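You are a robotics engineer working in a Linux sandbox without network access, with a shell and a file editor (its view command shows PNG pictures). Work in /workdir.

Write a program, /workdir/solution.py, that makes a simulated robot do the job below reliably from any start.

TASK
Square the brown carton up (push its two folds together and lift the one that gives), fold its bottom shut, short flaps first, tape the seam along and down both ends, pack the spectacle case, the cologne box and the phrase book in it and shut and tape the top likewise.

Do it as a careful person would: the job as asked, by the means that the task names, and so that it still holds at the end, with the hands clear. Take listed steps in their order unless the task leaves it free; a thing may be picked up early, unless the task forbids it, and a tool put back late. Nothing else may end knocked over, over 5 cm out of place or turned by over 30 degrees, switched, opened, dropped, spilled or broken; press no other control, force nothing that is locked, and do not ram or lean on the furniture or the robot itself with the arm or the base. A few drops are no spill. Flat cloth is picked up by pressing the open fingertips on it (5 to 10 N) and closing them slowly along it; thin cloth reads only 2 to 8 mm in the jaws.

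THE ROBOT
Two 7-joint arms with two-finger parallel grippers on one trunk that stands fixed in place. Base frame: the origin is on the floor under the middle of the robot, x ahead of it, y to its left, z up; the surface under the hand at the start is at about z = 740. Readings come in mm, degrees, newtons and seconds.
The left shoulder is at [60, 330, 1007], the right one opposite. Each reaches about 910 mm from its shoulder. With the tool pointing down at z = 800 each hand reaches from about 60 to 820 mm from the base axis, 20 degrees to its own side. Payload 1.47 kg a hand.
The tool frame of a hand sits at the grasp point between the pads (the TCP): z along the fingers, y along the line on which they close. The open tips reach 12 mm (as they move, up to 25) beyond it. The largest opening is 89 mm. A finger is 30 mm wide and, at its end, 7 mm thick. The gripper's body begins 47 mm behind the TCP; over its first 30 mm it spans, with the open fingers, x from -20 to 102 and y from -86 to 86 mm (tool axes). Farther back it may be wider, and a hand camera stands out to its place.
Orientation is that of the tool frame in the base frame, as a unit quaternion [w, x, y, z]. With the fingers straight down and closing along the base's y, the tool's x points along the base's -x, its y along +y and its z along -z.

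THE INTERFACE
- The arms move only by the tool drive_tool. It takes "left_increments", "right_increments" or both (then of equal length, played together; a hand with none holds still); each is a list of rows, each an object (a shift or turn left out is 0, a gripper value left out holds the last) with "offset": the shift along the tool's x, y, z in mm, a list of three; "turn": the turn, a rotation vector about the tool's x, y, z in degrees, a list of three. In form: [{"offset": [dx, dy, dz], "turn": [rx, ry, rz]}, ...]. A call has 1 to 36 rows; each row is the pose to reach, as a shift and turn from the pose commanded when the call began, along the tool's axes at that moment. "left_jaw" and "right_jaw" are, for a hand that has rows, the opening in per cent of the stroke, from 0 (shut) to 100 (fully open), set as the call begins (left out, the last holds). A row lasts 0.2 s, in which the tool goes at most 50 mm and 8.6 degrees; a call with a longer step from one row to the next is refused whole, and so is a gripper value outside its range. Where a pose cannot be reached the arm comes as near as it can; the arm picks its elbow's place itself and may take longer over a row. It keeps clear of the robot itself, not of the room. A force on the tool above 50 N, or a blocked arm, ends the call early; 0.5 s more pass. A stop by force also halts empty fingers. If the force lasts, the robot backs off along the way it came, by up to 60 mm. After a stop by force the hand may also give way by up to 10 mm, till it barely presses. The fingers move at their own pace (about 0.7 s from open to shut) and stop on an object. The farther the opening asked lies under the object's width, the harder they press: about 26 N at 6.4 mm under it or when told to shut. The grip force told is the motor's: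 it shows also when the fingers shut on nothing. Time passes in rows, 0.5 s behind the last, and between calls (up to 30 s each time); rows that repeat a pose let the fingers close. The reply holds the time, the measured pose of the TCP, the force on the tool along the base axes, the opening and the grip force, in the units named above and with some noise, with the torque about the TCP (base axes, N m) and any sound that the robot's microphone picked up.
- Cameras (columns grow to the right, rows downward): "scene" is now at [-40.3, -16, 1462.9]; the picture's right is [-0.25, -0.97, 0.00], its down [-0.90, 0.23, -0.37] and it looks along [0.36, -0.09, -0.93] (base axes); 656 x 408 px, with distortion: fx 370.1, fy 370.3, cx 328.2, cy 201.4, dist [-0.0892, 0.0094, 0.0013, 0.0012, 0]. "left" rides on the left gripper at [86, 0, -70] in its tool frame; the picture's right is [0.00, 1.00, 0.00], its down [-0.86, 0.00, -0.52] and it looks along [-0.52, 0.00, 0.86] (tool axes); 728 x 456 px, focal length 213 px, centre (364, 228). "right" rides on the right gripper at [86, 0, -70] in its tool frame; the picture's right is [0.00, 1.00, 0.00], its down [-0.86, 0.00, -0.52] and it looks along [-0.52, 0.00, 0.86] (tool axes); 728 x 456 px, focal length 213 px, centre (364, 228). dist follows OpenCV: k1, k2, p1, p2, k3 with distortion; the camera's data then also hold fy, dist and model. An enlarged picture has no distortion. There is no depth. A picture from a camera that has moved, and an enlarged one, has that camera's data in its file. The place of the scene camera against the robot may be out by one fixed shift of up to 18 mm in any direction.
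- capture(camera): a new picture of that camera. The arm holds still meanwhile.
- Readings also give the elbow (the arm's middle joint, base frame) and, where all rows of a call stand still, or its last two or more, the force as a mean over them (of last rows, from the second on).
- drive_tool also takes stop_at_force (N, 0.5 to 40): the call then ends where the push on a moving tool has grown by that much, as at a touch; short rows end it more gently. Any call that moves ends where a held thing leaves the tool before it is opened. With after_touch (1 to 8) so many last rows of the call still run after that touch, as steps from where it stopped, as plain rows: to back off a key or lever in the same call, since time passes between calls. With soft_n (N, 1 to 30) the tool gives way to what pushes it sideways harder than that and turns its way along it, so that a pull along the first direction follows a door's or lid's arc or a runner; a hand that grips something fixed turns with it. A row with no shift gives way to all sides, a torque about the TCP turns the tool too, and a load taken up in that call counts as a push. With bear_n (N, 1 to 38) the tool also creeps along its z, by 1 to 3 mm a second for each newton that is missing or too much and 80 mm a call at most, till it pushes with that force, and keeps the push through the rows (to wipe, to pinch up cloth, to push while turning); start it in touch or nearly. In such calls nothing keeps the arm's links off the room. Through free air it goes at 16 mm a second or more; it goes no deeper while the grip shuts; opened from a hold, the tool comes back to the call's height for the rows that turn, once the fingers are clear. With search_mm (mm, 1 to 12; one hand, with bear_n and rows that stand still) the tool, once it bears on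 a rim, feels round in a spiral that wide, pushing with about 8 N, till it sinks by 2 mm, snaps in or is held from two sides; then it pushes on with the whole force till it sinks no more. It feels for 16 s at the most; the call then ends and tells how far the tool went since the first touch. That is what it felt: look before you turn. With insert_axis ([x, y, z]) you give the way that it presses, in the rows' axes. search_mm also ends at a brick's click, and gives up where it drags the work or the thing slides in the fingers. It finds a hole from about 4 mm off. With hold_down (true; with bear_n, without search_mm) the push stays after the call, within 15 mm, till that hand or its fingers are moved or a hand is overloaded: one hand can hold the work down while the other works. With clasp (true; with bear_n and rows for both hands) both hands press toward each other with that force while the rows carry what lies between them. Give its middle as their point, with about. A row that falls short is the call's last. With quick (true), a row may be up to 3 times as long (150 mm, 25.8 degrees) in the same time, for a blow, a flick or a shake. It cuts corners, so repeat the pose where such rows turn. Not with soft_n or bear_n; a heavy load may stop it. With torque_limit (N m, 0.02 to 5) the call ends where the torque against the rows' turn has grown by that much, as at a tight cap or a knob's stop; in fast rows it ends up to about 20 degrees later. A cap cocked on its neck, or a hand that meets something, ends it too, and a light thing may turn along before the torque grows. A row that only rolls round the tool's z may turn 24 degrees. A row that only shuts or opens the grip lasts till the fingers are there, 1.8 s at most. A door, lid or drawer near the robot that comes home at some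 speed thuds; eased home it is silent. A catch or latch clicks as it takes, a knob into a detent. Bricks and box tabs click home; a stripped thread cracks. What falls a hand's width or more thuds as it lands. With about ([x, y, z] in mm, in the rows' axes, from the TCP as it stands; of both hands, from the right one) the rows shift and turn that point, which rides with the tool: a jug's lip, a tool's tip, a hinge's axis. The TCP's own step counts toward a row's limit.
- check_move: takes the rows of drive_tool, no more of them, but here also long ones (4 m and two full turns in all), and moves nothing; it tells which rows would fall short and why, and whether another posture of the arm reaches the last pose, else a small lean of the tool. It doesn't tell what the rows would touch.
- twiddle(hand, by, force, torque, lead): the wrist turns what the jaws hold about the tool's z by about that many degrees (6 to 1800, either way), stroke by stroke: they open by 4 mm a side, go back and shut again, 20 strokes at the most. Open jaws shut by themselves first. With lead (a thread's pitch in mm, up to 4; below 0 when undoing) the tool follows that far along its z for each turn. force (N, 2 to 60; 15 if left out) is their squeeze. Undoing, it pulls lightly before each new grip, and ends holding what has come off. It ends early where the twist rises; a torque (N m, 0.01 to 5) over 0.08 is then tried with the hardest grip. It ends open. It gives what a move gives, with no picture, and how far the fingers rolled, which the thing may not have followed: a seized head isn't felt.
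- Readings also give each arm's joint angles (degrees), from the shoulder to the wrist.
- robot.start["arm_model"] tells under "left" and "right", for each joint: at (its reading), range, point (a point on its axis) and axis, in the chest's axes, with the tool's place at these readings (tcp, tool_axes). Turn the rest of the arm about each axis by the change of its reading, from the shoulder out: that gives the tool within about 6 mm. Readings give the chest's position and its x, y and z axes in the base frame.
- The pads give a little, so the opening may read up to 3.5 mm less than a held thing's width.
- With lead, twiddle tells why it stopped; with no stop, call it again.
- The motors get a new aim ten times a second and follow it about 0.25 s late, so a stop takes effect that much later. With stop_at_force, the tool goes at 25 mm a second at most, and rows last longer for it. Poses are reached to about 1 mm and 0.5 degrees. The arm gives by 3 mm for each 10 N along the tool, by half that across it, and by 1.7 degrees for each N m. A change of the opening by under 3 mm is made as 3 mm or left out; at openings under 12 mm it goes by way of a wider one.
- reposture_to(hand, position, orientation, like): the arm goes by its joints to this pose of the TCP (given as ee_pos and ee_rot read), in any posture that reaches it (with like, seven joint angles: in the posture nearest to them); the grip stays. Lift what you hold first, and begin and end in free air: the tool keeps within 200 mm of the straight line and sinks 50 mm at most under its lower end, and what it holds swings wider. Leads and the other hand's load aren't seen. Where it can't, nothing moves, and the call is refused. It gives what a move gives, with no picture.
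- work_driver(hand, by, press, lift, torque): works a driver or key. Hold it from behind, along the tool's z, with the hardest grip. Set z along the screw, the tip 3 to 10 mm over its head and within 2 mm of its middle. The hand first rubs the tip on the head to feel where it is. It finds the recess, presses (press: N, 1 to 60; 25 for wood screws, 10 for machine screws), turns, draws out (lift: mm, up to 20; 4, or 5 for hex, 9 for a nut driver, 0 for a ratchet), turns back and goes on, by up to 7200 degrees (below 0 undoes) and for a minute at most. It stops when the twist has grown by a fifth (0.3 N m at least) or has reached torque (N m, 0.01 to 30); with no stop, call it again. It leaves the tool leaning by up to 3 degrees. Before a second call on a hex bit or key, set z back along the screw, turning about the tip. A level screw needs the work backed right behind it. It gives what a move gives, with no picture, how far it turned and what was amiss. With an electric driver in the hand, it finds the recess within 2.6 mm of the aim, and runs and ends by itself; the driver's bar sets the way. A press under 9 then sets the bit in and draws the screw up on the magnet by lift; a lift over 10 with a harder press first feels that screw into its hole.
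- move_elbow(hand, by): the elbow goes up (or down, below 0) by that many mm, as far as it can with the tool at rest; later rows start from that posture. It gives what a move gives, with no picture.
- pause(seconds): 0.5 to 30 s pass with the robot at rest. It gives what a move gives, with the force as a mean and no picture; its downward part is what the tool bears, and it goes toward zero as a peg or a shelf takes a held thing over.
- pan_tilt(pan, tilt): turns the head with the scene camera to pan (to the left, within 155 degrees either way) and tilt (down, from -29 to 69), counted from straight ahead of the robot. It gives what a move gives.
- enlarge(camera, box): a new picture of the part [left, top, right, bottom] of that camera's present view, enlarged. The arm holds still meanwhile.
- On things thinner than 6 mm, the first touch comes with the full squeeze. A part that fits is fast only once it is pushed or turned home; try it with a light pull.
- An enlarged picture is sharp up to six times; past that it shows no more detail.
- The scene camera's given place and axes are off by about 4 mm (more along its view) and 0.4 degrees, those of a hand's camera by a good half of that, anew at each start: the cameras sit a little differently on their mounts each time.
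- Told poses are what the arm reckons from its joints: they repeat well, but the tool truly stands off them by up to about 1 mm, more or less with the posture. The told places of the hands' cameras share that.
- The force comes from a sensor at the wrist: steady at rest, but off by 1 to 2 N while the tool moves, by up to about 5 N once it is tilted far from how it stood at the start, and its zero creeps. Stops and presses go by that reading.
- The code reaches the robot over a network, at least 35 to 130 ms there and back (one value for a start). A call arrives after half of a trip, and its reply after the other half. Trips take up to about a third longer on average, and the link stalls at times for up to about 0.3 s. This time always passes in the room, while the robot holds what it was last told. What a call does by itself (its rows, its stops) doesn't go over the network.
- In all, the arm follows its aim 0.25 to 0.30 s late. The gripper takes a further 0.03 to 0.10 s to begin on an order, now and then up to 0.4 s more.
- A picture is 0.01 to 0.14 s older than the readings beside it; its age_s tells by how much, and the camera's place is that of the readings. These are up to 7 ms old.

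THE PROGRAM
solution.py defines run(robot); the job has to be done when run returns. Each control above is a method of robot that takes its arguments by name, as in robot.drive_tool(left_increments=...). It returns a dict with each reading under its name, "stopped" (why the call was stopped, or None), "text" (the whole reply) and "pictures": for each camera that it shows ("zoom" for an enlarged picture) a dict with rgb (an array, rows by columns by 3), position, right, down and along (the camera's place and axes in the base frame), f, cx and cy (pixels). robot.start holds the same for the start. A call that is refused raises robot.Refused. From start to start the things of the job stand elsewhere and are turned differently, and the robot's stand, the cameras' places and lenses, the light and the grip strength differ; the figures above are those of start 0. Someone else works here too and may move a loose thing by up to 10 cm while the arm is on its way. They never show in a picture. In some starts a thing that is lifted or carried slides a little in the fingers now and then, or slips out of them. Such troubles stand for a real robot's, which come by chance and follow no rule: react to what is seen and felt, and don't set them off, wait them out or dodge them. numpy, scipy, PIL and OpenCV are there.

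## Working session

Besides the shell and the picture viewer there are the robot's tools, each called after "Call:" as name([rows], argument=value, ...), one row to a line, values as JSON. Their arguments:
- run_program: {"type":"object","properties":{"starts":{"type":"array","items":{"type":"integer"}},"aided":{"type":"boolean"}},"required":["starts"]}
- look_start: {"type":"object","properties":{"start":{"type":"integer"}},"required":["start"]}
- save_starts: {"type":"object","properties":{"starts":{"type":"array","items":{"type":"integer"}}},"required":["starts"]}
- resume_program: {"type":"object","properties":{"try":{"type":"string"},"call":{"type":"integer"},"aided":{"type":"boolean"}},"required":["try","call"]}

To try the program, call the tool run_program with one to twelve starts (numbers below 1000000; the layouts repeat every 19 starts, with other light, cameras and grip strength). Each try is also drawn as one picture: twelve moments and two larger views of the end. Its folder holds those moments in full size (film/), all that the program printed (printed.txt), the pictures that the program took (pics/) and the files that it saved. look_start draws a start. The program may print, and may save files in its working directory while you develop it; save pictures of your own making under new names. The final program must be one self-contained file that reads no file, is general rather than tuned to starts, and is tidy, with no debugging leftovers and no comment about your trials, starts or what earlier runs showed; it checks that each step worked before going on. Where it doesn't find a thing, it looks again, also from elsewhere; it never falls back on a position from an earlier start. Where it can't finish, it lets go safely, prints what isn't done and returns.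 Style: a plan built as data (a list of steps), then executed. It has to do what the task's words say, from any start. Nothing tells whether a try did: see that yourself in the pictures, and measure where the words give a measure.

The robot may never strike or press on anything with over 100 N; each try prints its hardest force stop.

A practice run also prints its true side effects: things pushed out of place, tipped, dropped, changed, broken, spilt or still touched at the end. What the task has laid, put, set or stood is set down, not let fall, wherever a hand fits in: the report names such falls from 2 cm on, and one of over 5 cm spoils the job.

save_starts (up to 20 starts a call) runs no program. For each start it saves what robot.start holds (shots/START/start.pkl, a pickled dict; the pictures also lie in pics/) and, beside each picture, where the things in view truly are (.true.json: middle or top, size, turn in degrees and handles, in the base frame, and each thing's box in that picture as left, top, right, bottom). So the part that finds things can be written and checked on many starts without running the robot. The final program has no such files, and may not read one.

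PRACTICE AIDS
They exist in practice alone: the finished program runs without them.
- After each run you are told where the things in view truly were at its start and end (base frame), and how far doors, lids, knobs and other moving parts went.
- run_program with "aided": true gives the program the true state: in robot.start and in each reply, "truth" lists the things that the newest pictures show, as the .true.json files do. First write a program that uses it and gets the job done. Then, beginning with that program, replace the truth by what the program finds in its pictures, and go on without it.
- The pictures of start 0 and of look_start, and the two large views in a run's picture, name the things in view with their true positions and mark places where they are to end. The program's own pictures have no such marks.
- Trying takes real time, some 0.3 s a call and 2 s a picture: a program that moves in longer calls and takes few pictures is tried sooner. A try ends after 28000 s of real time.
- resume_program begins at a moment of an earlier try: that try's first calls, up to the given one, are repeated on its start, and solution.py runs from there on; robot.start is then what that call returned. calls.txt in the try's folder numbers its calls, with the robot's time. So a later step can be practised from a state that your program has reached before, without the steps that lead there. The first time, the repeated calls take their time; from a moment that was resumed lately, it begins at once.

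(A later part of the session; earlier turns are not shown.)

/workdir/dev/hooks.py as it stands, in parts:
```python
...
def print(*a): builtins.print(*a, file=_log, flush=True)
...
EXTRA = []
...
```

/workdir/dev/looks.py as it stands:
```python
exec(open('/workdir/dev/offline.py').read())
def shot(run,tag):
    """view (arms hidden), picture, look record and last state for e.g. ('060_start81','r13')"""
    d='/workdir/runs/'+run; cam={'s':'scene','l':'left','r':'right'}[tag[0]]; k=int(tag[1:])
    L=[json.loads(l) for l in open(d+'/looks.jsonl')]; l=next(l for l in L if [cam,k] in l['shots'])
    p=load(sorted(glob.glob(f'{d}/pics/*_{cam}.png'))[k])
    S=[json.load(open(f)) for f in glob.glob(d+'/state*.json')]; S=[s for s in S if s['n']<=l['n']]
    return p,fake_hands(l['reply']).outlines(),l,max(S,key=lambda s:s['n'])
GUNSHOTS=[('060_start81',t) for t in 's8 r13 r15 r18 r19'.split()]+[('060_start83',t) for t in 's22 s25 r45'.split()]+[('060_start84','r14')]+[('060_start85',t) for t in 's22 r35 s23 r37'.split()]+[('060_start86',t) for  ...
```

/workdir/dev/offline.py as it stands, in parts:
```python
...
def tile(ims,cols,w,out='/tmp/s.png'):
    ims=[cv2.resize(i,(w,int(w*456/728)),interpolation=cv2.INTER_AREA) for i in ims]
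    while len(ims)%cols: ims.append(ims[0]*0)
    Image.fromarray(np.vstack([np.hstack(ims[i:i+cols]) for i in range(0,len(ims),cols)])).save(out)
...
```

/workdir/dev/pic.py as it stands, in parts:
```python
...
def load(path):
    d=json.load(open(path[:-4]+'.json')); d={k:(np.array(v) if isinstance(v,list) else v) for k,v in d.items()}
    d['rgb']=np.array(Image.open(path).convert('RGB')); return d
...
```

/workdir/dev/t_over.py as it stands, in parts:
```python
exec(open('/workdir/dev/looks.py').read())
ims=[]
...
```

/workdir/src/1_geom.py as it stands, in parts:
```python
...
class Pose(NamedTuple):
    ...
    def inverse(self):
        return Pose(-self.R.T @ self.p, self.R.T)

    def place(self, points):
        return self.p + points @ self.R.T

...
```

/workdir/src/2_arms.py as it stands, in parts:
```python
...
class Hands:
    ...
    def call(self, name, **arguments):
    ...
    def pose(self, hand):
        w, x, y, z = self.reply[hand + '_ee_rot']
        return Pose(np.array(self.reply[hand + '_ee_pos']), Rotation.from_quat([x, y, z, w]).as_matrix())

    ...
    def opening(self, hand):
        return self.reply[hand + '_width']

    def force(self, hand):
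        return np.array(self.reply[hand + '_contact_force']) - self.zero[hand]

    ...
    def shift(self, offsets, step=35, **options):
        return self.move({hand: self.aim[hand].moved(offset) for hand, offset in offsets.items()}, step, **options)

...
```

Call:
run_program(starts=[87,88,89,90,91,92,93,94], aided=true)

```text
start 87: the program ran to its end; ended at 533 s after 363 calls; force stops 0; side effects: lost gun on the floor; picture: runs/061_start87/film.png
truly, at the start (base frame, mm): spectacle case middle [409.0, 49.0, 757.0], turned 21.0 degrees; brown carton inside top [535.0, -175.0, 813.0], turned -104.0 degrees; cologne box middle [612.0, 78.0, 758.0], turned 24.0 degrees; phrase book middle [738.0, 97.0, 753.0], turned -7.0 degrees; brown carton back wall middle [543.0, -321.0, 751.0], turned to 178.0 degrees (shut 90.0, open 0.0); brown carton back bottom flap middle [462.0, -301.0, 751.0], turned to 0.0 degrees (shut 90.0, open 0.0); brown carton back top flap middle [625.0, -341.0, 751.0], turned to 0.0 degrees (shut 90.0, open 0.0); brown carton left wall middle [584.0, -151.0, 748.0], turned to 2.0 degrees (shut 90.0, open 0.0); brown carton front bottom flap middle [495.0, -165.0, 742.0], turned to 0.0 degrees (shut 90.0, open 0.0); brown carton front top flap middle [658.0, -205.0, 742.0], turned to 0.0 degrees (shut 90.0, open 0.0); brown carton left bottom flap middle [507.0, -132.0, 748.0], turned to 0.0 degrees (shut 90.0, open 0.0); brown carton left top flap middle [662.0, -170.0, 748.0], turned to 0.0 degrees (shut 90.0, open 0.0); carton leaflet middle [807.0, -210.0, 873.0], turned -96.0 degrees; red tape gun middle [531.0, -552.0, 769.0], turned 12.0 degrees; hand towel middle [830.0, 669.0, 1061.0], its own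 corners [[957.0, 886.0, 1053.0], [948.0, 885.0, 1059.0], [943.0, 887.0, 1064.0], [951.0, 869.0, 1070.0]], 26% lying open; book middle [810.0, 765.0, 848.0], turned -90.0 degrees
truly, at the end (base frame, mm): brown carton middle [319.0, -248.0, 859.0], turned -92.0 degrees; spectacle case middle [409.0, 49.0, 757.0], turned 21.0 degrees; brown carton inside top [390.0, -250.0, 901.0], turned -92.0 degrees; cologne box middle [612.0, 78.0, 758.0], turned 24.0 degrees; phrase book middle [738.0, 97.0, 753.0], turned -7.0 degrees; brown carton right bottom flap middle [389.0, -325.0, 901.0], turned to 94.3 degrees (shut 90.0, open 0.0); brown carton right wall middle [387.0, -360.0, 859.0], turned to 87.2 degrees (shut 90.0, open 0.0); brown carton front bottom flap middle [347.0, -249.0, 929.0], turned to 51.7 degrees (shut 90.0, open 0.0); brown carton back bottom flap middle [433.0, -258.0, 928.0], turned to 53.3 degrees (shut 90.0, open 0.0); brown carton right top flap middle [387.0, -360.0, 779.0], turned to -0.0 degrees (shut 90.0, open 0.0)
truly, parts that move: brown carton back wall turns from 90 (shut) to 0 (open) degrees: 178 at the start, 53.2 to 178 on the way, 92.8 at the end; brown carton back bottom flap turns from 90 (shut) to 0 (open) degrees: 0 at the start, 0 to 90.4 on the way, 53.3 at the end; brown carton back top flap turns from 90 (shut) to 0 (open) degrees: 0 at the start, -0.1 to 0.9 on the way, 0.5 at the end; brown carton left wall turns from 90 (shut) to 0 (open) degrees: 2 at the start, 2 to 126.8 on the way, 87.2 at the end; brown carton front bottom flap turns from 90 (shut) to 0 (open) degrees: 0 at the start, 0 to 87.9 on the way, 51.7 at the end; brown carton front top flap turns from 90 (shut) to 0 (open) degrees: 0 at the start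, -0.1 to 0.6 on the way, 0.2 at the end; brown carton left bottom flap turns from 90 (shut) to 0 (open) degrees: 0 at the start, 0 to 163 on the way, 96.2 at the end; brown carton left top flap turns from 90 (shut) to 0 (open) degrees: 0 at the start, 0 to 0 on the way, 0 at the end

start 88: the program ran to its end; ended at 483 s after 274 calls; force stops 0; side effects: none; picture: runs/061_start88/film.png
truly, at the start (base frame, mm): brown carton middle [496.0, -109.0, 742.0], turned -110.0 degrees; spectacle case middle [352.0, 152.0, 757.0], turned 177.0 degrees; brown carton inside top [456.0, -95.0, 813.0], turned -110.0 degrees; cologne box middle [543.0, 79.0, 758.0], turned -119.0 degrees; phrase book middle [685.0, 155.0, 753.0], turned 83.0 degrees; brown carton back wall middle [447.0, -241.0, 751.0], turned to 178.0 degrees (shut 90.0, open 0.0); brown carton back bottom flap middle [369.0, -212.0, 751.0], turned to 0.0 degrees (shut 90.0, open 0.0); brown carton front bottom flap middle [417.0, -80.0, 742.0], turned to 0.0 degrees (shut 90.0, open 0.0); brown carton left bottom flap middle [433.0, -49.0, 748.0], turned to 0.0 degrees (shut 90.0, open 0.0); brown carton left wall middle [508.0, -76.0, 748.0], turned to 2.0 degrees (shut 90.0, open 0.0); brown carton back top flap middle [526.0, -270.0, 751.0], turned to 0.0 degrees (shut 90.0, open 0.0); brown carton front top flap middle [574.0, -138.0, 742.0], turned to 0.0 degrees (shut 90.0, open 0.0); brown carton left top flap middle [583.0, -104.0, 748.0], turned to 0.0 degrees (shut 90.0, open 0.0); grey paperback book middle [780.0, 420.0, 1055.0], turned -84.0 degrees; front half of the grey paperback book middle [780.0, 420.0, 1064.0], turned to -0.0 degrees (shut 0.0, open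 180.0); cover of the grey paperback book middle [780.0, 420.0, 1069.0], turned to -0.0 degrees (shut 0.0, open 180.0)
truly, at the end (base frame, mm): brown carton middle [299.0, -238.0, 859.0], turned -92.0 degrees; spectacle case middle [352.0, 152.0, 757.0], turned 177.0 degrees; brown carton inside top [371.0, -240.0, 901.0], turned -92.0 degrees; cologne box middle [543.0, 79.0, 758.0], turned -119.0 degrees; phrase book middle [685.0, 155.0, 753.0], turned 83.0 degrees; red tape gun middle [533.0, -479.0, 769.0], turned 33.0 degrees; brown carton right wall middle [368.0, -350.0, 859.0], turned to 87.2 degrees (shut 90.0, open 0.0); brown carton right top flap middle [367.0, -350.0, 779.0], turned to 0.0 degrees (shut 90.0, open 0.0); brown carton right bottom flap middle [370.0, -315.0, 901.0], turned to 93.1 degrees (shut 90.0, open 0.0); brown carton back wall middle [442.0, -249.0, 859.0], turned to 92.8 degrees (shut 90.0, open 0.0); brown carton back top flap middle [442.0, -249.0, 775.0], turned to 0.8 degrees (shut 90.0, open 0.0); brown carton back bottom flap middle [407.0, -248.0, 907.0], turned to 90.4 degrees (shut 90.0, open 0.0); brown carton front bottom flap middle [335.0, -239.0, 907.0], turned to 90.5 degrees (shut 90.0, open 0.0); brown carton front top flap middle [299.0, -238.0, 775.0], turned to 0.4 degrees (shut 90.0, open 0.0); brown carton left bottom flap middle [371.0, -172.0, 898.0], turned to 98.4 degrees (shut 90.0, open 0.0); brown carton left wall middle [374.0, -137.0, 859.0], turned to 87.2 degrees (shut 90.0, open 0.0)
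truly, parts that move: brown carton back wall turns from 90 (shut) to 0 (open) degrees: 178 at the start, 53.1 to 178 on the way, 92.8 at the end; brown carton back bottom flap turns from 90 (shut) to 0 (open) degrees: 0 at the start, -0.6 to 90.4 on the way, 90.4 at the end; brown carton front bottom flap turns from 90 (shut) to 0 (open) degrees: 0 at the start, 0 to 90.6 on the way, 90.5 at the end; brown carton left bottom flap turns from 90 (shut) to 0 (open) degrees: 0 at the start, 0 to 165 on the way, 98.4 at the end; brown carton left wall turns from 90 (shut) to 0 (open) degrees: 2 at the start, 2 to 126.9 on the way, 87.2 at the end; brown carton back top flap turns from 90 (shut) to 0 (open) degrees: 0 at the start, 0 to 1 on the way, 0.8 at the end; brown carton front top flap turns from 90 (shut) to 0 (open) degrees: 0 at the start, -1.2 to 0.9 on the way, 0.4 at the end; brown carton left top flap turns from 90 (shut) to 0 (open) degrees: 0 at the start, 0 to 0 on the way, 0 at the end

start 89: the program ran to its end; ended at 461 s after 262 calls; force stops 0; side effects: none; picture: runs/061_start89/film.png
truly, at the start (base frame, mm): brown carton middle [514.0, -129.0, 742.0], turned -87.0 degrees; spectacle case middle [381.0, 82.0, 757.0], turned -142.0 degrees; brown carton inside top [472.0, -132.0, 813.0], turned -87.0 degrees; cologne box middle [624.0, 48.0, 758.0], turned 109.0 degrees; phrase book middle [637.0, 174.0, 753.0], turned -96.0 degrees; brown carton front bottom flap middle [430.0, -134.0, 742.0], turned to 0.0 degrees (shut 90.0, open 0.0); brown carton left bottom flap middle [432.0, -99.0, 748.0], turned to 0.0 degrees (shut 90.0, open 0.0); brown carton back bottom flap middle [439.0, -274.0, 751.0], turned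 to 0.0 degrees (shut 90.0, open 0.0); brown carton left wall middle [512.0, -94.0, 748.0], turned to 2.0 degrees (shut 90.0, open 0.0); brown carton back wall middle [522.0, -269.0, 751.0], turned to 178.0 degrees (shut 90.0, open 0.0); brown carton left top flap middle [592.0, -89.0, 748.0], turned to 0.0 degrees (shut 90.0, open 0.0); brown carton front top flap middle [598.0, -124.0, 742.0], turned to 0.0 degrees (shut 90.0, open 0.0); brown carton back top flap middle [606.0, -264.0, 751.0], turned to 0.0 degrees (shut 90.0, open 0.0); carton leaflet middle [767.0, -259.0, 873.0], turned -89.0 degrees; red tape gun middle [488.0, -467.0, 769.0], turned -6.0 degrees; cover of the grey paperback book middle [780.0, 420.0, 1069.0], turned to -0.0 degrees (shut 0.0, open 180.0)
truly, at the end (base frame, mm): brown carton middle [312.0, -238.0, 859.0], turned -93.0 degrees; spectacle case middle [381.0, 82.0, 757.0], turned -142.0 degrees; brown carton inside top [384.0, -242.0, 901.0], turned -93.0 degrees; cologne box middle [624.0, 48.0, 758.0], turned 109.0 degrees; phrase book middle [637.0, 174.0, 753.0], turned -96.0 degrees; red tape gun middle [487.0, -467.0, 769.0], turned -6.0 degrees; brown carton right wall middle [378.0, -352.0, 859.0], turned to 87.2 degrees (shut 90.0, open 0.0); brown carton right top flap middle [378.0, -352.0, 779.0], turned to 0.0 degrees (shut 90.0, open 0.0); brown carton right bottom flap middle [382.0, -316.0, 901.0], turned to 93.6 degrees (shut 90.0, open 0.0); brown carton back wall middle [455.0, -252.0, 859.0], turned to 92.8 degrees (shut 90.0, open 0.0); brown carton back top flap middle [454.0, -252.0, 775.0], turned to 1.0 degrees (shut 90.0, open 0.0); brown carton back bottom flap middle [419.0, -250.0, 907.0], turned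 to 90.4 degrees (shut 90.0, open 0.0); brown carton front bottom flap middle [348.0, -240.0, 907.0], turned to 90.5 degrees (shut 90.0, open 0.0); brown carton front top flap middle [312.0, -238.0, 775.0], turned to 0.4 degrees (shut 90.0, open 0.0); brown carton left bottom flap middle [385.0, -174.0, 899.0], turned to 97.1 degrees (shut 90.0, open 0.0); brown carton left wall middle [389.0, -138.0, 859.0], turned to 87.2 degrees (shut 90.0, open 0.0)
truly, parts that move: brown carton front bottom flap turns from 90 (shut) to 0 (open) degrees: 0 at the start, 0 to 90.5 on the way, 90.5 at the end; brown carton left bottom flap turns from 90 (shut) to 0 (open) degrees: 0 at the start, 0 to 163.5 on the way, 97.1 at the end; brown carton back bottom flap turns from 90 (shut) to 0 (open) degrees: 0 at the start, 0 to 90.4 on the way, 90.4 at the end; brown carton left wall turns from 90 (shut) to 0 (open) degrees: 2 at the start, 2 to 126.3 on the way, 87.2 at the end; brown carton back wall turns from 90 (shut) to 0 (open) degrees: 178 at the start, 53.7 to 178 on the way, 92.8 at the end; brown carton left top flap turns from 90 (shut) to 0 (open) degrees: 0 at the start, 0 to 0 on the way, 0 at the end; brown carton front top flap turns from 90 (shut) to 0 (open) degrees: 0 at the start, -1.7 to 0.8 on the way, 0.4 at the end; brown carton back top flap turns from 90 (shut) to 0 (open) degrees: 0 at the start, 0 to 4.4 on the way, 1 at the end

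start 90: the program ran to its end; ended at 534 s after 281 calls; force stops 0; side effects: none; picture: runs/061_start90/film.png
truly, at the start (base frame, mm): brown carton middle [507.0, -224.0, 742.0], turned -99.0 degrees; spectacle case middle [321.0, 55.0, 757.0], turned 101.0 degrees; brown carton inside top [466.0, -217.0, 813.0], turned -99.0 degrees; cologne box middle [466.0, 5.0, 758.0], turned -130.0 degrees; phrase book middle [619.0, 68.0, 753.0], turned 26.0 degrees; brown carton back bottom flap middle [403.0, -348.0, 751.0], turned to 0.0 degrees (shut 90.0, open 0.0); brown carton left bottom flap middle [434.0, -176.0, 748.0], turned to 0.0 degrees (shut 90.0, open 0.0); brown carton front bottom flap middle [425.0, -210.0, 742.0], turned to 0.0 degrees (shut 90.0, open 0.0); brown carton back wall middle [485.0, -362.0, 751.0], turned to 178.0 degrees (shut 90.0, open 0.0); brown carton left wall middle [513.0, -189.0, 748.0], turned to 2.0 degrees (shut 90.0, open 0.0); brown carton left top flap middle [592.0, -201.0, 748.0], turned to 0.0 degrees (shut 90.0, open 0.0); brown carton back top flap middle [568.0, -375.0, 751.0], turned to 0.0 degrees (shut 90.0, open 0.0); grey paperback book middle [780.0, 320.0, 1055.0], turned -84.0 degrees; brown carton front top flap middle [590.0, -237.0, 742.0], turned to 0.0 degrees (shut 90.0, open 0.0); red tape gun middle [473.0, -552.0, 769.0], turned 2.0 degrees
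truly, at the end (base frame, mm): brown carton middle [303.0, -245.0, 859.0], turned -93.0 degrees; spectacle case middle [321.0, 55.0, 757.0], turned 101.0 degrees; brown carton inside top [374.0, -249.0, 901.0], turned -93.0 degrees; cologne box middle [467.0, 6.0, 758.0], turned -130.0 degrees; phrase book middle [619.0, 68.0, 753.0], turned 26.0 degrees; red tape gun middle [474.0, -550.0, 769.0], turned 3.0 degrees; brown carton right wall middle [368.0, -359.0, 859.0], turned to 87.2 degrees (shut 90.0, open 0.0); brown carton right top flap middle [368.0, -359.0, 779.0], turned to 0.0 degrees (shut 90.0, open 0.0); brown carton right bottom flap middle [372.0, -323.0, 900.0], turned to 96.0 degrees (shut 90.0, open 0.0); brown carton back wall middle [446.0, -259.0, 859.0], turned to 92.8 degrees (shut 90.0, open 0.0); brown carton back top flap middle [445.0, -259.0, 775.0], turned to 1.0 degrees (shut 90.0, open 0.0); brown carton back bottom flap middle [410.0, -257.0, 907.0], turned to 90.5 degrees (shut 90.0, open 0.0); brown carton front bottom flap middle [338.0, -247.0, 907.0], turned to 90.5 degrees (shut 90.0, open 0.0); brown carton front top flap middle [303.0, -245.0, 775.0], turned to 0.6 degrees (shut 90.0, open 0.0); brown carton left bottom flap middle [376.0, -181.0, 900.0], turned to 95.2 degrees (shut 90.0, open 0.0); brown carton left wall middle [380.0, -145.0, 859.0], turned to 87.2 degrees (shut 90.0, open 0.0)
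truly, parts that move: brown carton back bottom flap turns from 90 (shut) to 0 (open) degrees: 0 at the start, 0 to 90.5 on the way, 90.5 at the end; brown carton left bottom flap turns from 90 (shut) to 0 (open) degrees: 0 at the start, 0 to 162.9 on the way, 95.2 at the end; brown carton front bottom flap turns from 90 (shut) to 0 (open) degrees: 0 at the start, 0 to 90.5 on the way, 90.5 at the end; brown carton back wall turns from 90 (shut) to 0 (open) degrees: 178 at the start, 52.6 to 178 on the way, 92.8 at the end; brown carton left wall turns from 90 (shut) to 0 (open) degrees: 2 at the start, 2 to 127.4 on the way, 87.2 at the end; brown carton left top flap turns from 90 (shut) to 0 (open) degrees: 0 at the start, 0 to 0 on the way, 0 at the end; brown carton back top flap turns from 90 (shut) to 0 (open) degrees: 0 at the start, -0.3 to 1 on the way, 1 at the end; brown carton front top flap turns from 90 (shut) to 0 (open) degrees: 0 at the start, -0.8 to 1.8 on the way, 0.6 at the end

start 91: the program ran to its end; ended at 463 s after 268 calls; force stops 0; side effects: none; picture: runs/061_start91/film.png
truly, at the start (base frame, mm): brown carton middle [554.0, -229.0, 742.0], turned -79.0 degrees; spectacle case middle [403.0, 137.0, 757.0], turned -162.0 degrees; brown carton inside top [513.0, -237.0, 813.0], turned -79.0 degrees; cologne box middle [417.0, -11.0, 758.0], turned -36.0 degrees; phrase book middle [560.0, -1.0, 753.0], turned -30.0 degrees; brown carton back bottom flap middle [499.0, -383.0, 751.0], turned to 0.0 degrees (shut 90.0, open 0.0); brown carton front bottom flap middle [472.0, -245.0, 742.0], turned to 0.0 degrees (shut 90.0, open 0.0); brown carton back wall middle [581.0, -367.0, 751.0], turned to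 178.0 degrees (shut 90.0, open 0.0); brown carton left bottom flap middle [469.0, -210.0, 748.0], turned to 0.0 degrees (shut 90.0, open 0.0); brown carton left wall middle [547.0, -195.0, 748.0], turned to 2.0 degrees (shut 90.0, open 0.0); brown carton back top flap middle [663.0, -351.0, 751.0], turned to 0.0 degrees (shut 90.0, open 0.0); brown carton front top flap middle [637.0, -213.0, 742.0], turned to 0.0 degrees (shut 90.0, open 0.0); brown carton left top flap middle [626.0, -180.0, 748.0], turned to 0.0 degrees (shut 90.0, open 0.0); red tape gun middle [651.0, -542.0, 769.0], turned -7.0 degrees; carton leaflet middle [826.0, -193.0, 873.0], turned -92.0 degrees
truly, at the end (base frame, mm): brown carton middle [326.0, -249.0, 859.0], turned -93.0 degrees; spectacle case middle [403.0, 137.0, 757.0], turned -162.0 degrees; brown carton inside top [398.0, -253.0, 901.0], turned -93.0 degrees; cologne box middle [417.0, -11.0, 758.0], turned -36.0 degrees; phrase book middle [560.0, -1.0, 753.0], turned -30.0 degrees; red tape gun middle [651.0, -542.0, 769.0], turned -7.0 degrees; brown carton right bottom flap middle [395.0, -328.0, 901.0], turned to 93.4 degrees (shut 90.0, open 0.0); brown carton back wall middle [469.0, -263.0, 859.0], turned to 92.8 degrees (shut 90.0, open 0.0); brown carton back top flap middle [468.0, -263.0, 775.0], turned to 1.1 degrees (shut 90.0, open 0.0); brown carton back bottom flap middle [433.0, -262.0, 907.0], turned to 90.4 degrees (shut 90.0, open 0.0); brown carton front bottom flap middle [362.0, -251.0, 907.0], turned to 90.5 degrees (shut 90.0, open 0.0); brown carton front top flap middle [326.0, -249.0, 775.0], turned to 0.5 degrees (shut 90.0, open 0.0); carton leaflet middle [826.0, -193.0, 873.0], turned -92.0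 degrees; brown carton left bottom flap middle [400.0, -185.0, 899.0], turned to 97.1 degrees (shut 90.0, open 0.0); brown carton left wall middle [403.0, -150.0, 859.0], turned to 87.2 degrees (shut 90.0, open 0.0); brown carton left top flap middle [403.0, -150.0, 779.0], turned to 0.0 degrees (shut 90.0, open 0.0)
truly, parts that move: brown carton back bottom flap turns from 90 (shut) to 0 (open) degrees: 0 at the start, 0 to 90.4 on the way, 90.4 at the end; brown carton front bottom flap turns from 90 (shut) to 0 (open) degrees: 0 at the start, 0 to 90.5 on the way, 90.5 at the end; brown carton back wall turns from 90 (shut) to 0 (open) degrees: 178 at the start, 53.2 to 178 on the way, 92.8 at the end; brown carton left bottom flap turns from 90 (shut) to 0 (open) degrees: 0 at the start, 0 to 163.4 on the way, 97.1 at the end; brown carton left wall turns from 90 (shut) to 0 (open) degrees: 2 at the start, 2 to 126.8 on the way, 87.2 at the end; brown carton back top flap turns from 90 (shut) to 0 (open) degrees: 0 at the start, 0 to 5.3 on the way, 1.1 at the end; brown carton front top flap turns from 90 (shut) to 0 (open) degrees: 0 at the start, -1.6 to 0.9 on the way, 0.5 at the end; brown carton left top flap turns from 90 (shut) to 0 (open) degrees: 0 at the start, 0 to 0 on the way, 0 at the end

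start 92: the program ran to its end; ended at 458 s after 270 calls; force stops 0; side effects: none; picture: runs/061_start92/film.png
truly, at the start (base frame, mm): brown carton middle [481.0, -174.0, 742.0], turned -102.0 degrees; spectacle case middle [335.0, 131.0, 757.0], turned 141.0 degrees; brown carton inside top [440.0, -165.0, 813.0], turned -102.0 degrees; cologne box middle [535.0, 173.0, 758.0], turned 83.0 degrees; phrase book middle [505.0, 34.0, 753.0], turned 139.0 degrees; brown carton back wall middle [451.0, -311.0, 751.0], turned to 178.0 degrees (shut 90.0, open 0.0); brown carton left wall middle [488.0, -140.0, 748.0], turned to 2.0 degrees (shut 90.0, open 0.0); brown carton front bottom flap middle [399.0, -157.0, 742.0], turned to 0.0 degrees (shut 90.0, open 0.0); brown carton back bottom flap middle [369.0, -293.0, 751.0], turned to 0.0 degrees (shut 90.0, open 0.0); brown carton left bottom flap middle [410.0, -123.0, 748.0], turned to 0.0 degrees (shut 90.0, open 0.0); brown carton front top flap middle [563.0, -192.0, 742.0], turned to 0.0 degrees (shut 90.0, open 0.0); brown carton back top flap middle [533.0, -329.0, 751.0], turned to 0.0 degrees (shut 90.0, open 0.0); brown carton left top flap middle [567.0, -157.0, 748.0], turned to 0.0 degrees (shut 90.0, open 0.0); carton leaflet middle [751.0, -118.0, 873.0], turned -83.0 degrees; red tape gun middle [483.0, -514.0, 769.0], turned -8.0 degrees; grey paperback book middle [730.0, 370.0, 1055.0], turned -84.0 degrees
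truly, at the end (base frame, mm): brown carton middle [300.0, -243.0, 859.0], turned -94.0 degrees; spectacle case middle [335.0, 131.0, 757.0], turned 141.0 degrees; brown carton inside top [372.0, -249.0, 901.0], turned -94.0 degrees; cologne box middle [535.0, 173.0, 758.0], turned 83.0 degrees; phrase book middle [483.0, 88.0, 753.0], turned 138.0 degrees; brown carton right bottom flap middle [367.0, -323.0, 899.0], turned to 96.7 degrees (shut 90.0, open 0.0); brown carton right wall middle [364.0, -358.0, 859.0], turned to 87.8 degrees (shut 90.0, open 0.0); brown carton front bottom flap middle [329.0, -245.0, 929.0], turned to 52.5 degrees (shut 90.0, open 0.0); brown carton back bottom flap middle [415.0, -257.0, 928.0], turned to 53.4 degrees (shut 90.0, open 0.0); red tape gun middle [419.0, -638.0, 786.0], turned 46.0 degrees; brown carton right top flap middle [363.0, -358.0, 779.0], turned to 0.0 degrees (shut 90.0, open 0.0); brown carton back wall middle [443.0, -259.0, 859.0], turned to 92.2 degrees (shut 90.0, open 0.0)
truly, parts that move: brown carton back wall turns from 90 (shut) to 0 (open) degrees: 178 at the start, 52.9 to 178 on the way, 92.2 at the end; brown carton left wall turns from 90 (shut) to 0 (open) degrees: 2 at the start, 2 to 127.1 on the way, 87.8 at the end; brown carton front bottom flap turns from 90 (shut) to 0 (open) degrees: 0 at the start, 0 to 89.2 on the way, 52.5 at the end; brown carton back bottom flap turns from 90 (shut) to 0 (open) degrees: 0 at the start, 0 to 90.6 on the way, 53.4 at the end; brown carton left bottom flap turns from 90 (shut) to 0 (open) degrees: 0 at the start, 0 to 162.4 on the way, 94.2 at the end; brown carton front top flap turns from 90 (shut) to 0 (open) degrees: 0 at the start, 0 to 1.7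 on the way, 1.3 at the end; brown carton back top flap turns from 90 (shut) to 0 (open) degrees: 0 at the start, -0.4 to 0.1 on the way, -0.2 at the end; brown carton left top flap turns from 90 (shut) to 0 (open) degrees: 0 at the start, 0 to 0 on the way, 0 at the end

start 93: the program ran to its end; ended at 507 s after 305 calls; force stops 0; side effects: lost carton right is still touched; picture: runs/061_start93/film.png
truly, at the start (base frame, mm): brown carton middle [526.0, -129.0, 742.0], turned -109.0 degrees; spectacle case middle [420.0, 186.0, 757.0], turned -179.0 degrees; brown carton inside top [486.0, -115.0, 813.0], turned -109.0 degrees; cologne box middle [443.0, 87.0, 758.0], turned -58.0 degrees; phrase book middle [656.0, 189.0, 753.0], turned 139.0 degrees; brown carton back bottom flap middle [402.0, -234.0, 751.0], turned to 0.0 degrees (shut 90.0, open 0.0); brown carton back wall middle [481.0, -261.0, 751.0], turned to 178.0 degrees (shut 90.0, open 0.0); brown carton front bottom flap middle [447.0, -102.0, 742.0], turned to 0.0 degrees (shut 90.0, open 0.0); brown carton left bottom flap middle [462.0, -70.0, 748.0], turned to 0.0 degrees (shut 90.0, open 0.0); brown carton left wall middle [538.0, -95.0, 748.0], turned to 2.0 degrees (shut 90.0, open 0.0); brown carton back top flap middle [561.0, -288.0, 751.0], turned to 0.0 degrees (shut 90.0, open 0.0); brown carton front top flap middle [606.0, -156.0, 742.0], turned to 0.0 degrees (shut 90.0, open 0.0); brown carton left top flap middle [613.0, -121.0, 748.0], turned to 0.0 degrees (shut 90.0, open 0.0); cover of the grey paperback book middle [830.0, 420.0, 1069.0], turned to -0.0 degrees (shut 0.0, open 180.0); carton leaflet middle [797.0, -156.0, 873.0], turned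 -100.0 degrees
truly, at the end (base frame, mm): brown carton middle [223.0, -118.0, 831.0], turned -176.0 degrees; spectacle case middle [420.0, 186.0, 757.0], turned -179.0 degrees; brown carton inside top [198.0, -190.0, 865.0], turned -176.0 degrees; cologne box middle [443.0, 87.0, 758.0], turned -58.0 degrees; phrase book middle [656.0, 189.0, 753.0], turned 139.0 degrees; brown carton back bottom flap middle [176.0, -233.0, 882.0], turned to 52.9 degrees (shut 90.0, open 0.0); brown carton back wall middle [224.0, -262.0, 831.0], turned to 92.8 degrees (shut 90.0, open 0.0); brown carton left bottom flap middle [248.0, -185.0, 910.0], turned to 93.4 degrees (shut 90.0, open 0.0); brown carton left wall middle [302.0, -185.0, 903.0], turned to 87.2 degrees (shut 90.0, open 0.0)
truly, parts that move: brown carton back bottom flap turns from 90 (shut) to 0 (open) degrees: 0 at the start, -1.1 to 90.6 on the way, 52.9 at the end; brown carton back wall turns from 90 (shut) to 0 (open) degrees: 178 at the start, 53.1 to 178 on the way, 92.8 at the end; brown carton front bottom flap turns from 90 (shut) to 0 (open) degrees: 0 at the start, -1.2 to 90.3 on the way, 52.6 at the end; brown carton left bottom flap turns from 90 (shut) to 0 (open) degrees: 0 at the start, 0 to 162.2 on the way, 93.4 at the end; brown carton left wall turns from 90 (shut) to 0 (open) degrees: 2 at the start, 2 to 126.9 on the way, 87.2 at the end; brown carton back top flap turns from 90 (shut) to 0 (open) degrees: 0 at the start, -0.1 to 0.9 on the way, 0.8 at the end; brown carton front top flap turns from 90 (shut) to 0 (open) degrees: 0 at the start, 0 to 1.2 on the way, 0.9 at the end; brown carton left top flap turns from 90 (shut) to 0 (open) degrees: 0 at the start, 0 to 0 on the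 way, 0 at the end

start 94: the program ran to its end; ended at 477 s after 265 calls; force stops 0; side effects: none; picture: runs/061_start94/film.png
truly, at the start (base frame, mm): brown carton middle [339.0, -163.0, 742.0], turned -81.0 degrees; spectacle case middle [340.0, 138.0, 757.0], turned 8.0 degrees; brown carton inside top [297.0, -169.0, 813.0], turned -81.0 degrees; cologne box middle [351.0, 33.0, 758.0], turned -78.0 degrees; phrase book middle [655.0, 81.0, 753.0], turned 138.0 degrees; brown carton back wall middle [360.0, -301.0, 751.0], turned to 178.0 degrees (shut 90.0, open 0.0); brown carton back top flap middle [443.0, -288.0, 751.0], turned to 0.0 degrees (shut 90.0, open 0.0); brown carton back bottom flap middle [277.0, -314.0, 751.0], turned to 0.0 degrees (shut 90.0, open 0.0); brown carton front top flap middle [421.0, -150.0, 742.0], turned to 0.0 degrees (shut 90.0, open 0.0); brown carton left wall middle [333.0, -128.0, 748.0], turned to 2.0 degrees (shut 90.0, open 0.0); brown carton left top flap middle [412.0, -116.0, 748.0], turned to 0.0 degrees (shut 90.0, open 0.0); carton leaflet middle [650.0, -222.0, 873.0], turned -100.0 degrees; brown carton front bottom flap middle [256.0, -176.0, 742.0], turned to 0.0 degrees (shut 90.0, open 0.0); brown carton left bottom flap middle [254.0, -140.0, 748.0], turned to 0.0 degrees (shut 90.0, open 0.0); grey paperback book middle [730.0, 370.0, 1055.0], turned -84.0 degrees; front half of the grey paperback book middle [730.0, 370.0, 1064.0], turned to -0.0 degrees (shut 0.0, open 180.0)
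truly, at the end (base frame, mm): brown carton middle [301.0, -250.0, 859.0], turned -93.0 degrees; spectacle case middle [340.0, 138.0, 757.0], turned 8.0 degrees; brown carton inside top [373.0, -253.0, 901.0], turned -93.0 degrees; cologne box middle [351.0, 33.0, 758.0], turned -78.0 degrees; phrase book middle [655.0, 81.0, 753.0], turned 138.0 degrees; red tape gun middle [514.0, -581.0, 769.0], turned 11.0 degrees; brown carton right top flap middle [368.0, -363.0, 779.0], turned to 0.0 degrees (shut 90.0, open 0.0); brown carton right bottom flap middle [371.0, -328.0, 900.0], turned to 95.9 degrees (shut 90.0, open 0.0); brown carton back wall middle [444.0, -263.0, 859.0], turned to 92.8 degrees (shut 90.0, open 0.0); brown carton back top flap middle [444.0, -263.0, 775.0], turned to 0.7 degrees (shut 90.0, open 0.0); brown carton back bottom flap middle [409.0, -261.0, 907.0], turned to 90.5 degrees (shut 90.0, open 0.0); brown carton front bottom flap middle [337.0, -251.0, 907.0], turned to 90.4 degrees (shut 90.0, open 0.0); brown carton front top flap middle [302.0, -250.0, 775.0], turned to 0.7 degrees (shut 90.0, open 0.0); carton leaflet middle [650.0, -222.0, 873.0], turned -100.0 degrees; brown carton left bottom flap middle [374.0, -185.0, 900.0], turned to 95.3 degrees (shut 90.0, open 0.0)
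truly, parts that move: brown carton back wall turns from 90 (shut) to 0 (open) degrees: 178 at the start, 52.8 to 178 on the way, 92.8 at the end; brown carton back top flap turns from 90 (shut) to 0 (open) degrees: 0 at the start, 0 to 3.9 on the way, 0.7 at the end; brown carton back bottom flap turns from 90 (shut) to 0 (open) degrees: 0 at the start, 0 to 90.5 on the way, 90.5 at the end; brown carton front top flap turns from 90 (shut) to 0 (open) degrees: 0 at the start, -1.1 to 1 on the way, 0.7 at the end; brown carton left wall turns from 90 (shut) to 0 (open) degrees: 2 at the start, 2 to 127.2 on the way, 87.2 at the end; brown carton left top flap turns from 90 (shut) to 0 (open) degrees: 0 at the start, 0 to 0 on the way, 0 at the end; brown carton front bottom flap turns from 90 (shut) to 0 (open) degrees: 0 at the start, 0 to 90.5 on the way, 90.4 at the end; brown carton left bottom flap turns from 90 (shut) to 0 (open) degrees: 0 at the start, 0 to 162.5 on the way, 95.3 at the end
```

```bash
cd /workdir; cat > dev/g <<'E'
#!/bin/bash
# g RUN: drops and what followed
for d in /workdir/runs/$(printf %03d $1)_*; do echo "## ${d##*start}"; grep -E 'INJECT|Could not|Not done|^   at \[' $d/log.txt | sed "s/[][',]//g; s/  */ /g; s/_play2:[0-9]* //g" | cut -c1-110 | head -${2:-8}; done
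E
chmod +x dev/g; dev/g 61
python3 - <<'E'
exec(open('/workdir/dev/looks.py').read())
ims=[]
for s in (87,88,89,90,91,92,93,94):
    d=f'/workdir/runs/061_start{s}'; L=[json.loads(l) for l in open(d+'/looks.jsonl')]
    l=next((l for l in L if l['shape'].startswith('overt')),None)
    if not l: continue
    im=np.clip(load(sorted(glob.glob(f'{d}/pics/*_scene.png'))[l['shots'][0][1]])['rgb']*1.3,0,255).astype(np.uint8); cv2.putText(im,str(s),(4,24),0,.9,(255,255,0),2); ims.append(im)
tile(ims,4,420)
E
```

```text
## 87
INJECT tape gun at 481 -578 1210 call 158
 at lay_strip:1419 enter:1026 begin:489 withdraw:436 move:397 set_jaws:407 play:354 check_load:384 call 158
Could not tape the bottom: the tape gun slipped out of the fingers.
 at recover:1571 retrieve_gun:1556 lay_out:1524 move:397 play:354 check_load:384 call 245
Could not tape the bottom: the tape gun slipped out of the fingers.
 at recover:1571 retrieve_gun:1553 find_gun:1546 require:35 call 270
Could not tape the bottom: the tape gun is nowhere to be seen.
 at recover:1571 retrieve_gun:1553 find_gun:1546 require:35 call 298
## 88
INJECT tape gun at 495 -522 1165 call 209
 at put_back:1399 enter:1027 move:397 set_jaws:407 play:354 check_load:384 call 209
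Could not tape the bottom: the tape gun slipped out of the fingers.
## 89
INJECT tape gun at 429 -479 1165 call 213
 at put_back:1399 enter:1027 move:397 set_jaws:407 play:354 check_load:384 call 213
Could not tape the bottom: the tape gun slipped out of the fingers.
## 90
INJECT tape gun at 417 -570 901 call 214
 at put_back:1400 lower_load:1389 move:397 set_jaws:407 play:354 check_load:384 call 214
Could not tape the bottom: the tape gun slipped out of the fingers.
## 91
INJECT tape gun at 596 -552 1121 call 219
 at put_back:1399 enter:1027 move:397 set_jaws:407 play:354 check_load:384 call 219
Could not tape the bottom: the tape gun slipped out of the fingers.
## 92
INJECT tape gun at 424 -521 1035 call 150
 at lay_strip:1419 enter:1026 begin:489 withdraw:436 move:397 set_jaws:407 play:354 check_load:384 call 150
Could not tape the bottom: the tape gun slipped out of the fingers.
 at recover:1571 retrieve_gun:1556 lay_out:1522 take:1372 home_in:1071 require:35 call 170
Could not tape the bottom: "overturned tape gun" is not where it was seen.
 at recover:1571 retrieve_gun:1556 lay_out:1522 take:1372 home_in:1071 require:35 call 190
Could not tape the bottom: "overturned tape gun" is not where it was seen.
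 at recover:1571 retrieve_gun:1556 lay_out:1522 take:1372 home_in:1071 require:35 call 210
## 93
INJECT tape gun at 370 -392 1172 call 157
 at lay_strip:1419 enter:1027 move:397 set_jaws:407 play:354 check_load:384 call 157
Could not tape the bottom: the tape gun slipped out of the fingers.
 at recover:1571 retrieve_gun:1556 lay_out:1521 choose_grip:1329 draw_clear:1356 enter:1026 begin:504 call 200
Could not tape the bottom: the right arm has no posture for it.
 at recover:1571 retrieve_gun:1556 lay_out:1521 choose_grip:1329 draw_clear:1356 enter:1026 begin:504 call 238
Could not tape the bottom: the right arm has no posture for it.
 at recover:1571 retrieve_gun:1559 roll:1200 approach_carton:1098 enter:1026 begin:495 require:35 call 292
## 94
INJECT tape gun at 463 -609 872 call 214
 at put_back:1400 lower_load:1390 move:397 set_jaws:407 play:354 check_load:384 call 214
Could not tape the bottom: the tape gun slipped out of the fingers.
```

View /tmp/s.png

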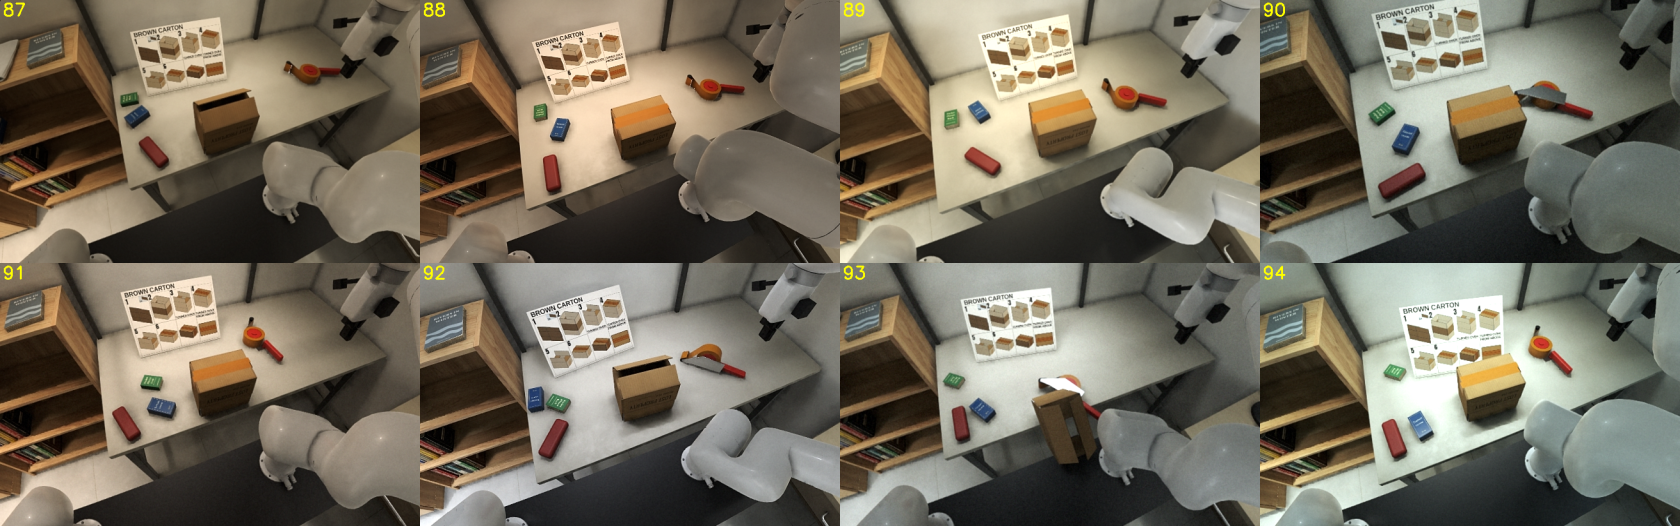

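```bash
cd /workdir; awk '/INJECT/,/nowhere/' runs/061_start87/log.txt | cut -c1-150 | head -60; sed -n '228,247p' runs/061_start87/calls.txt | tr '\n' ';'
```

```text
INJECT tape gun at [ 481 -578 1210] call 158
   157 >> heard: thud, thud
   at ['lay_strip:1419', 'enter:1026', 'begin:489', 'withdraw:436', 'move:397', '_play2:1771', 'set_jaws:407', '_play2:1773', 'play:354', 'check_load:
Could not tape the bottom: the tape gun slipped out of the fingers.
   160 r q [-39 -39  -7 123  -4  95 -45] fault 0.08
   see bottom folded [s] at [ 394.5 -261.7] -1.0 bend 1 misfit 0.02 moved 11
   see spectacle case [s] at [413.6  46.6] 22.7 bend 0 misfit 0.03 moved 0 err [ 4.6 -2.4] 1.7
   see cologne box [s] at [625.5  76.7] -63.7 bend -0 misfit 0.02 moved 1 err [13.5 -1.3] 2.3
   see phrase book [s] at [741.7  93.8] 82.3 bend 0 misfit 0.03 moved 1 err [ 3.7 -3.2] -0.7
   see tape gun [s] at [ 606.4 -854.1] 74.4 bend 0 misfit 0.07 moved 294
   see overturned tape gun [s] at [  457.1 -1232.2] -117.1 bend 0 misfit 0.08 moved 699
   see tape gun [s] at [ 609.3 -852.8] 74.4 bend -0 misfit 0.07 moved 292
   see overturned tape gun [s] at [  452.7 -1231.8] -118.8 bend 0 misfit 0.07 moved 700
   see tape gun [s] at [ 606.1 -854.5] 73.8 bend -0 misfit 0.03 moved 294
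   see overturned tape gun [s] at [  446.1 -1228.9] -119.8 bend -0 misfit 0.05 moved 700
   see tape gun [s] at [ 654.9 -780.5] 67.3 bend 0 misfit 0.14 moved 212
   see overturned tape gun [s] at [  476.4 -1148.7] -120.6 bend 0 misfit 0.28 moved 614
   174 l q [ 42  -7   3 107 -23  60  54] fault 0.14
   see tape gun [l] at [ 632.2 -679.7] 93.6 bend 0 misfit 1.00 moved 120
   see overturned tape gun [l] at [ 583.  -891.6] -88.0 bend 0 misfit 1.00 moved 336 err [ 192.5 -638.6] -86.0
   179 r q [-26 -30   3 128  15  54 -29] fault 0.06
   see tape gun [r] at [ 644.7 -751.6] 68.3 bend 7 misfit 0.08 moved 185
   see overturned tape gun [r] at [ 582.  -741.6] 67.9 bend 1 misfit 0.18 moved 199 err [ 191.5 -488.6] 69.9
pack fault 338.91836666267125
   184 l q [-16 -42 -20 122 -13  97 -33] fault 0.14
   188 r q [-38  19  -6  79   3  46  -1] fault 0.09
   see tape gun [r] at [ 642.5 -750.8] 68.5 bend -0 misfit 0.02 moved 2 err [ 2.8 -0. ] 0.5
   see tape gun [r] at [ 540.6 -668.1] 87.1 bend 5 misfit 0.02 moved 31 err [2.5 1.1] 0.1
   see tape gun [r] at [ 541.8 -668.2] 86.9 bend -0 misfit 0.02 moved 1 err [3.  1.2] -0.1
pack fault 8.744022031816298
   213 r q [-41   7  -3  88   0  60   0] fault 0.03
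   see tape gun [r] at [ 542.2 -668.8] 86.9 bend 0 misfit 0.02 moved 1 err [3.4 0.6] -0.1
   see tape gun [r] at [ 489.1 -582. ] 87.7 bend 0 misfit 0.02 moved 3 err [3.2 0.7] 0.7
pack fault 0.12279109386914994
   235 r q [-39  17 -10  68   3  94  42] fault 0.12
   see tape gun [r] at [ 488.8 -584.2] 87.5 bend 12 misfit 0.02 moved 2 err [ 2.3 -1.4] 0.5
   245 >> stopped in row 14 (right hand): the held thing left the tool; the commanded pose is now the measured one
   at ['recover:1571', 'retrieve_gun:1556', 'lay_out:1524', 'move:397', '_play2:1773', 'play:354', 'check_load:384'] call 245
Could not tape the bottom: the tape gun slipped out of the fingers.
   246 >> heard: thud, thud
   247 r q [-42 -38  -5 123  -3  95 -46] fault 0.11
   see bottom folded [s] at [ 395.3 -262.6] -2.1 bend 3 misfit 0.02 moved 1
   see spectacle case [s] at [413.8  45.9] 20.9 bend 0 misfit 0.03 moved 1 err [ 4.8 -3.1] -0.1
   see cologne box [s] at [625.1  75.4] -62.2 bend -0 misfit 0.02 moved 1 err [13.1 -2.6] 3.8
   see phrase book [s] at [742.1  94.9] 83.9 bend 0 misfit 0.03 moved 1 err [ 4.1 -2.1] 0.9
   see tape gun [s] at [ 681.6 -569.9] 12.1 bend 0 misfit 1.00 moved 0
   see overturned tape gun [s] at [ 359.3 -549.6] 129.0 bend -0 misfit 1.00 moved 323
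   see tape gun [s] at [ 1042.3 -1046.7] 111.2 bend -0 misfit 1.00 moved 598
   see overturned tape gun [s] at [ 355.1 -552.5] 128.8 bend 6 misfit 1.00 moved 327
   see tape gun [s] at [ 511.  -559.8] -89.6 bend -0 misfit 1.00 moved 171
   see overturned tape gun [s] at [ 701.8 -733.8] -47.8 bend -0 misfit 1.00 moved 165
   see tape gun [s] at [ 681.6 -569.9] 12.1 bend 0 misfit 1.00 moved 0
   see overturned tape gun [s] at [ 347.2 -581.3] 132.3 bend -0 misfit 1.00 moved 335
   261 l q [ 43  -7   2 107 -24  60  55] fault 0.13
   see tape gun [l] at [ 670.  -750.4] 95.5 bend 0 misfit 1.00 moved 181
   see overturned tape gun [l] at [ 563.1 -884.7] -88.6 bend 3 misfit 1.00 moved 336 err [ 172.6 -631.7] -86.6
   266 r q [-27 -30   4 129  17  54 -30] fault 0.06
   see tape gun [r] at [ 485.2 -684.5] 24.8 bend 0 misfit 1.00 moved 227
   see overturned tape gun [r] at [ 262.2 -944.1] -110.2 bend -0 misfit 1.00 moved 562 err [-128.3 -691.1] -108.2
   at ['recover:1571', 'retrieve_gun:1553', 'find_gun:1546', 'require:35'] call 270
228 387.3 s drive_tool;229 391.3 s drive_tool;230 393.9 s drive_tool;231 395.2 s drive_tool;232 395.3 s capture;233 396.4 s drive_tool;234 398.4 s drive_tool;235 400.9 s reposture_to;236 401.0 s check_move;237 401.8 s drive_tool;238 403.6 s drive_tool;239 403.6 s capture;240 404.6 s drive_tool;241 405.7 s pause;242 414.2 s drive_tool;243 415.2 s drive_tool;244 416.4 s drive_tool;245 419.7 s drive_tool;246 423.8 s drive_tool;247 426.3 s reposture_to;
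```

View /workdir/runs/061_start87/film.png

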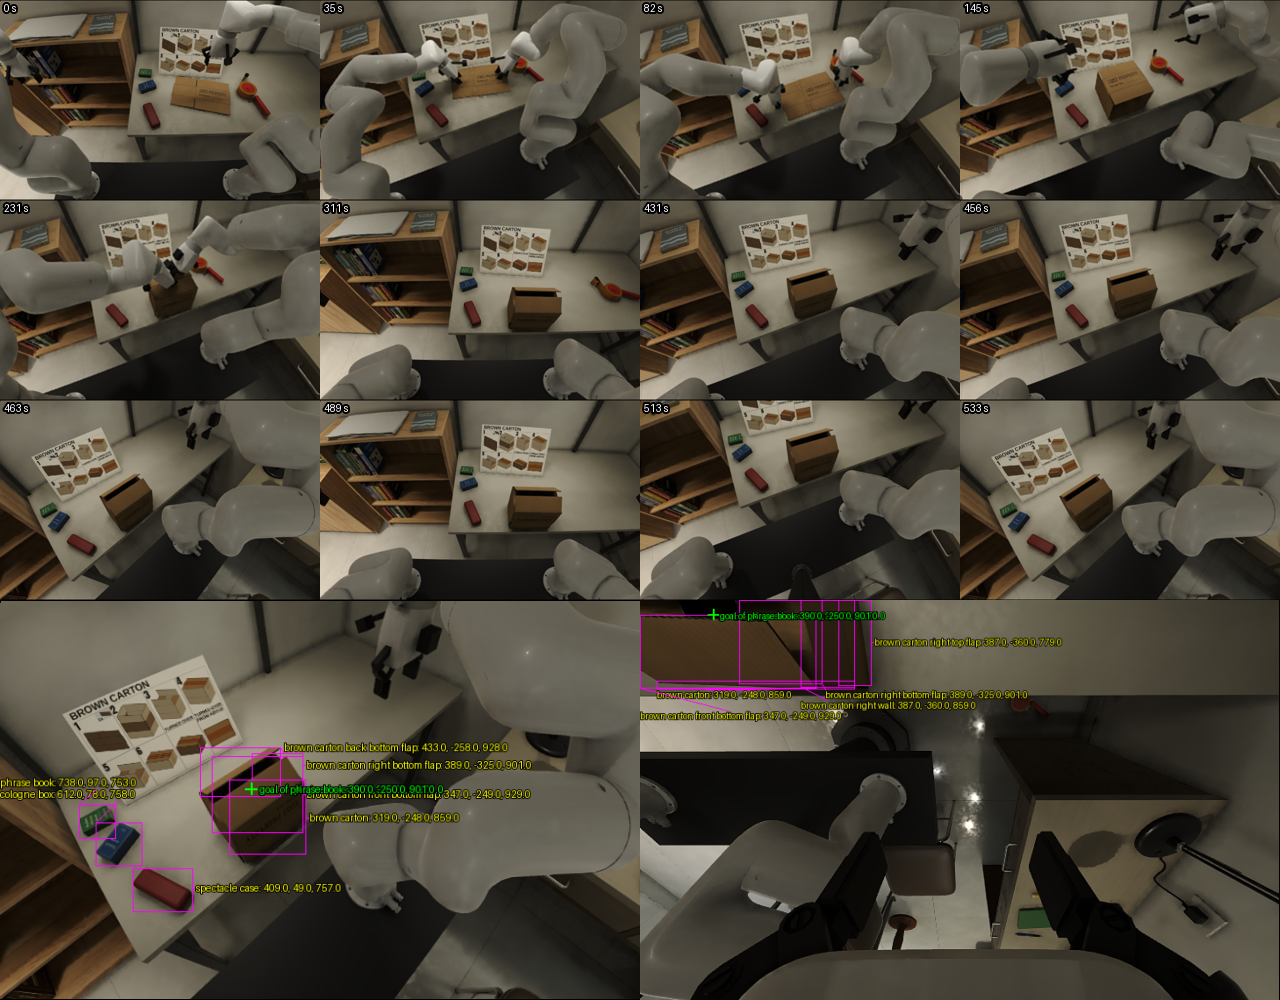

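```bash
cd /workdir; cat > dev/x_tmp.py <<'E'
def exp(job):
    h = job.hands
    def pk(tag):
        r = h.call('capture', camera='right'); t = [t for t in r.get('truth') or [] if 'gun' in t['name']]
        r = h.call('capture', camera='scene'); t += [t for t in r.get('truth') or [] if 'gun' in t['name']]
        print(tag, h.pose('right').p, *([t[0]['centre'], t[0]['yaw'], t[0]['tilt'], 'in tool', h.pose('right').inverse().place(np.array(t[0]['centre']))] if t else []), 'F', h.force('right'), 'T', np.array(h.reply['right_torque'])*100, 'w', h.opening('right'))
    h.call('pan_tilt', pan=-55, tilt=45)
    pk('start')
    for i in range(8):
        h.shift({'right': 40 * Z}, 20); pk(i)
EXTRA.append(exp)
E
dev/build quiet from=61:5 s=87 to=5 extra=dev/x_tmp.py
```

```text
resume 061_start87 137
```

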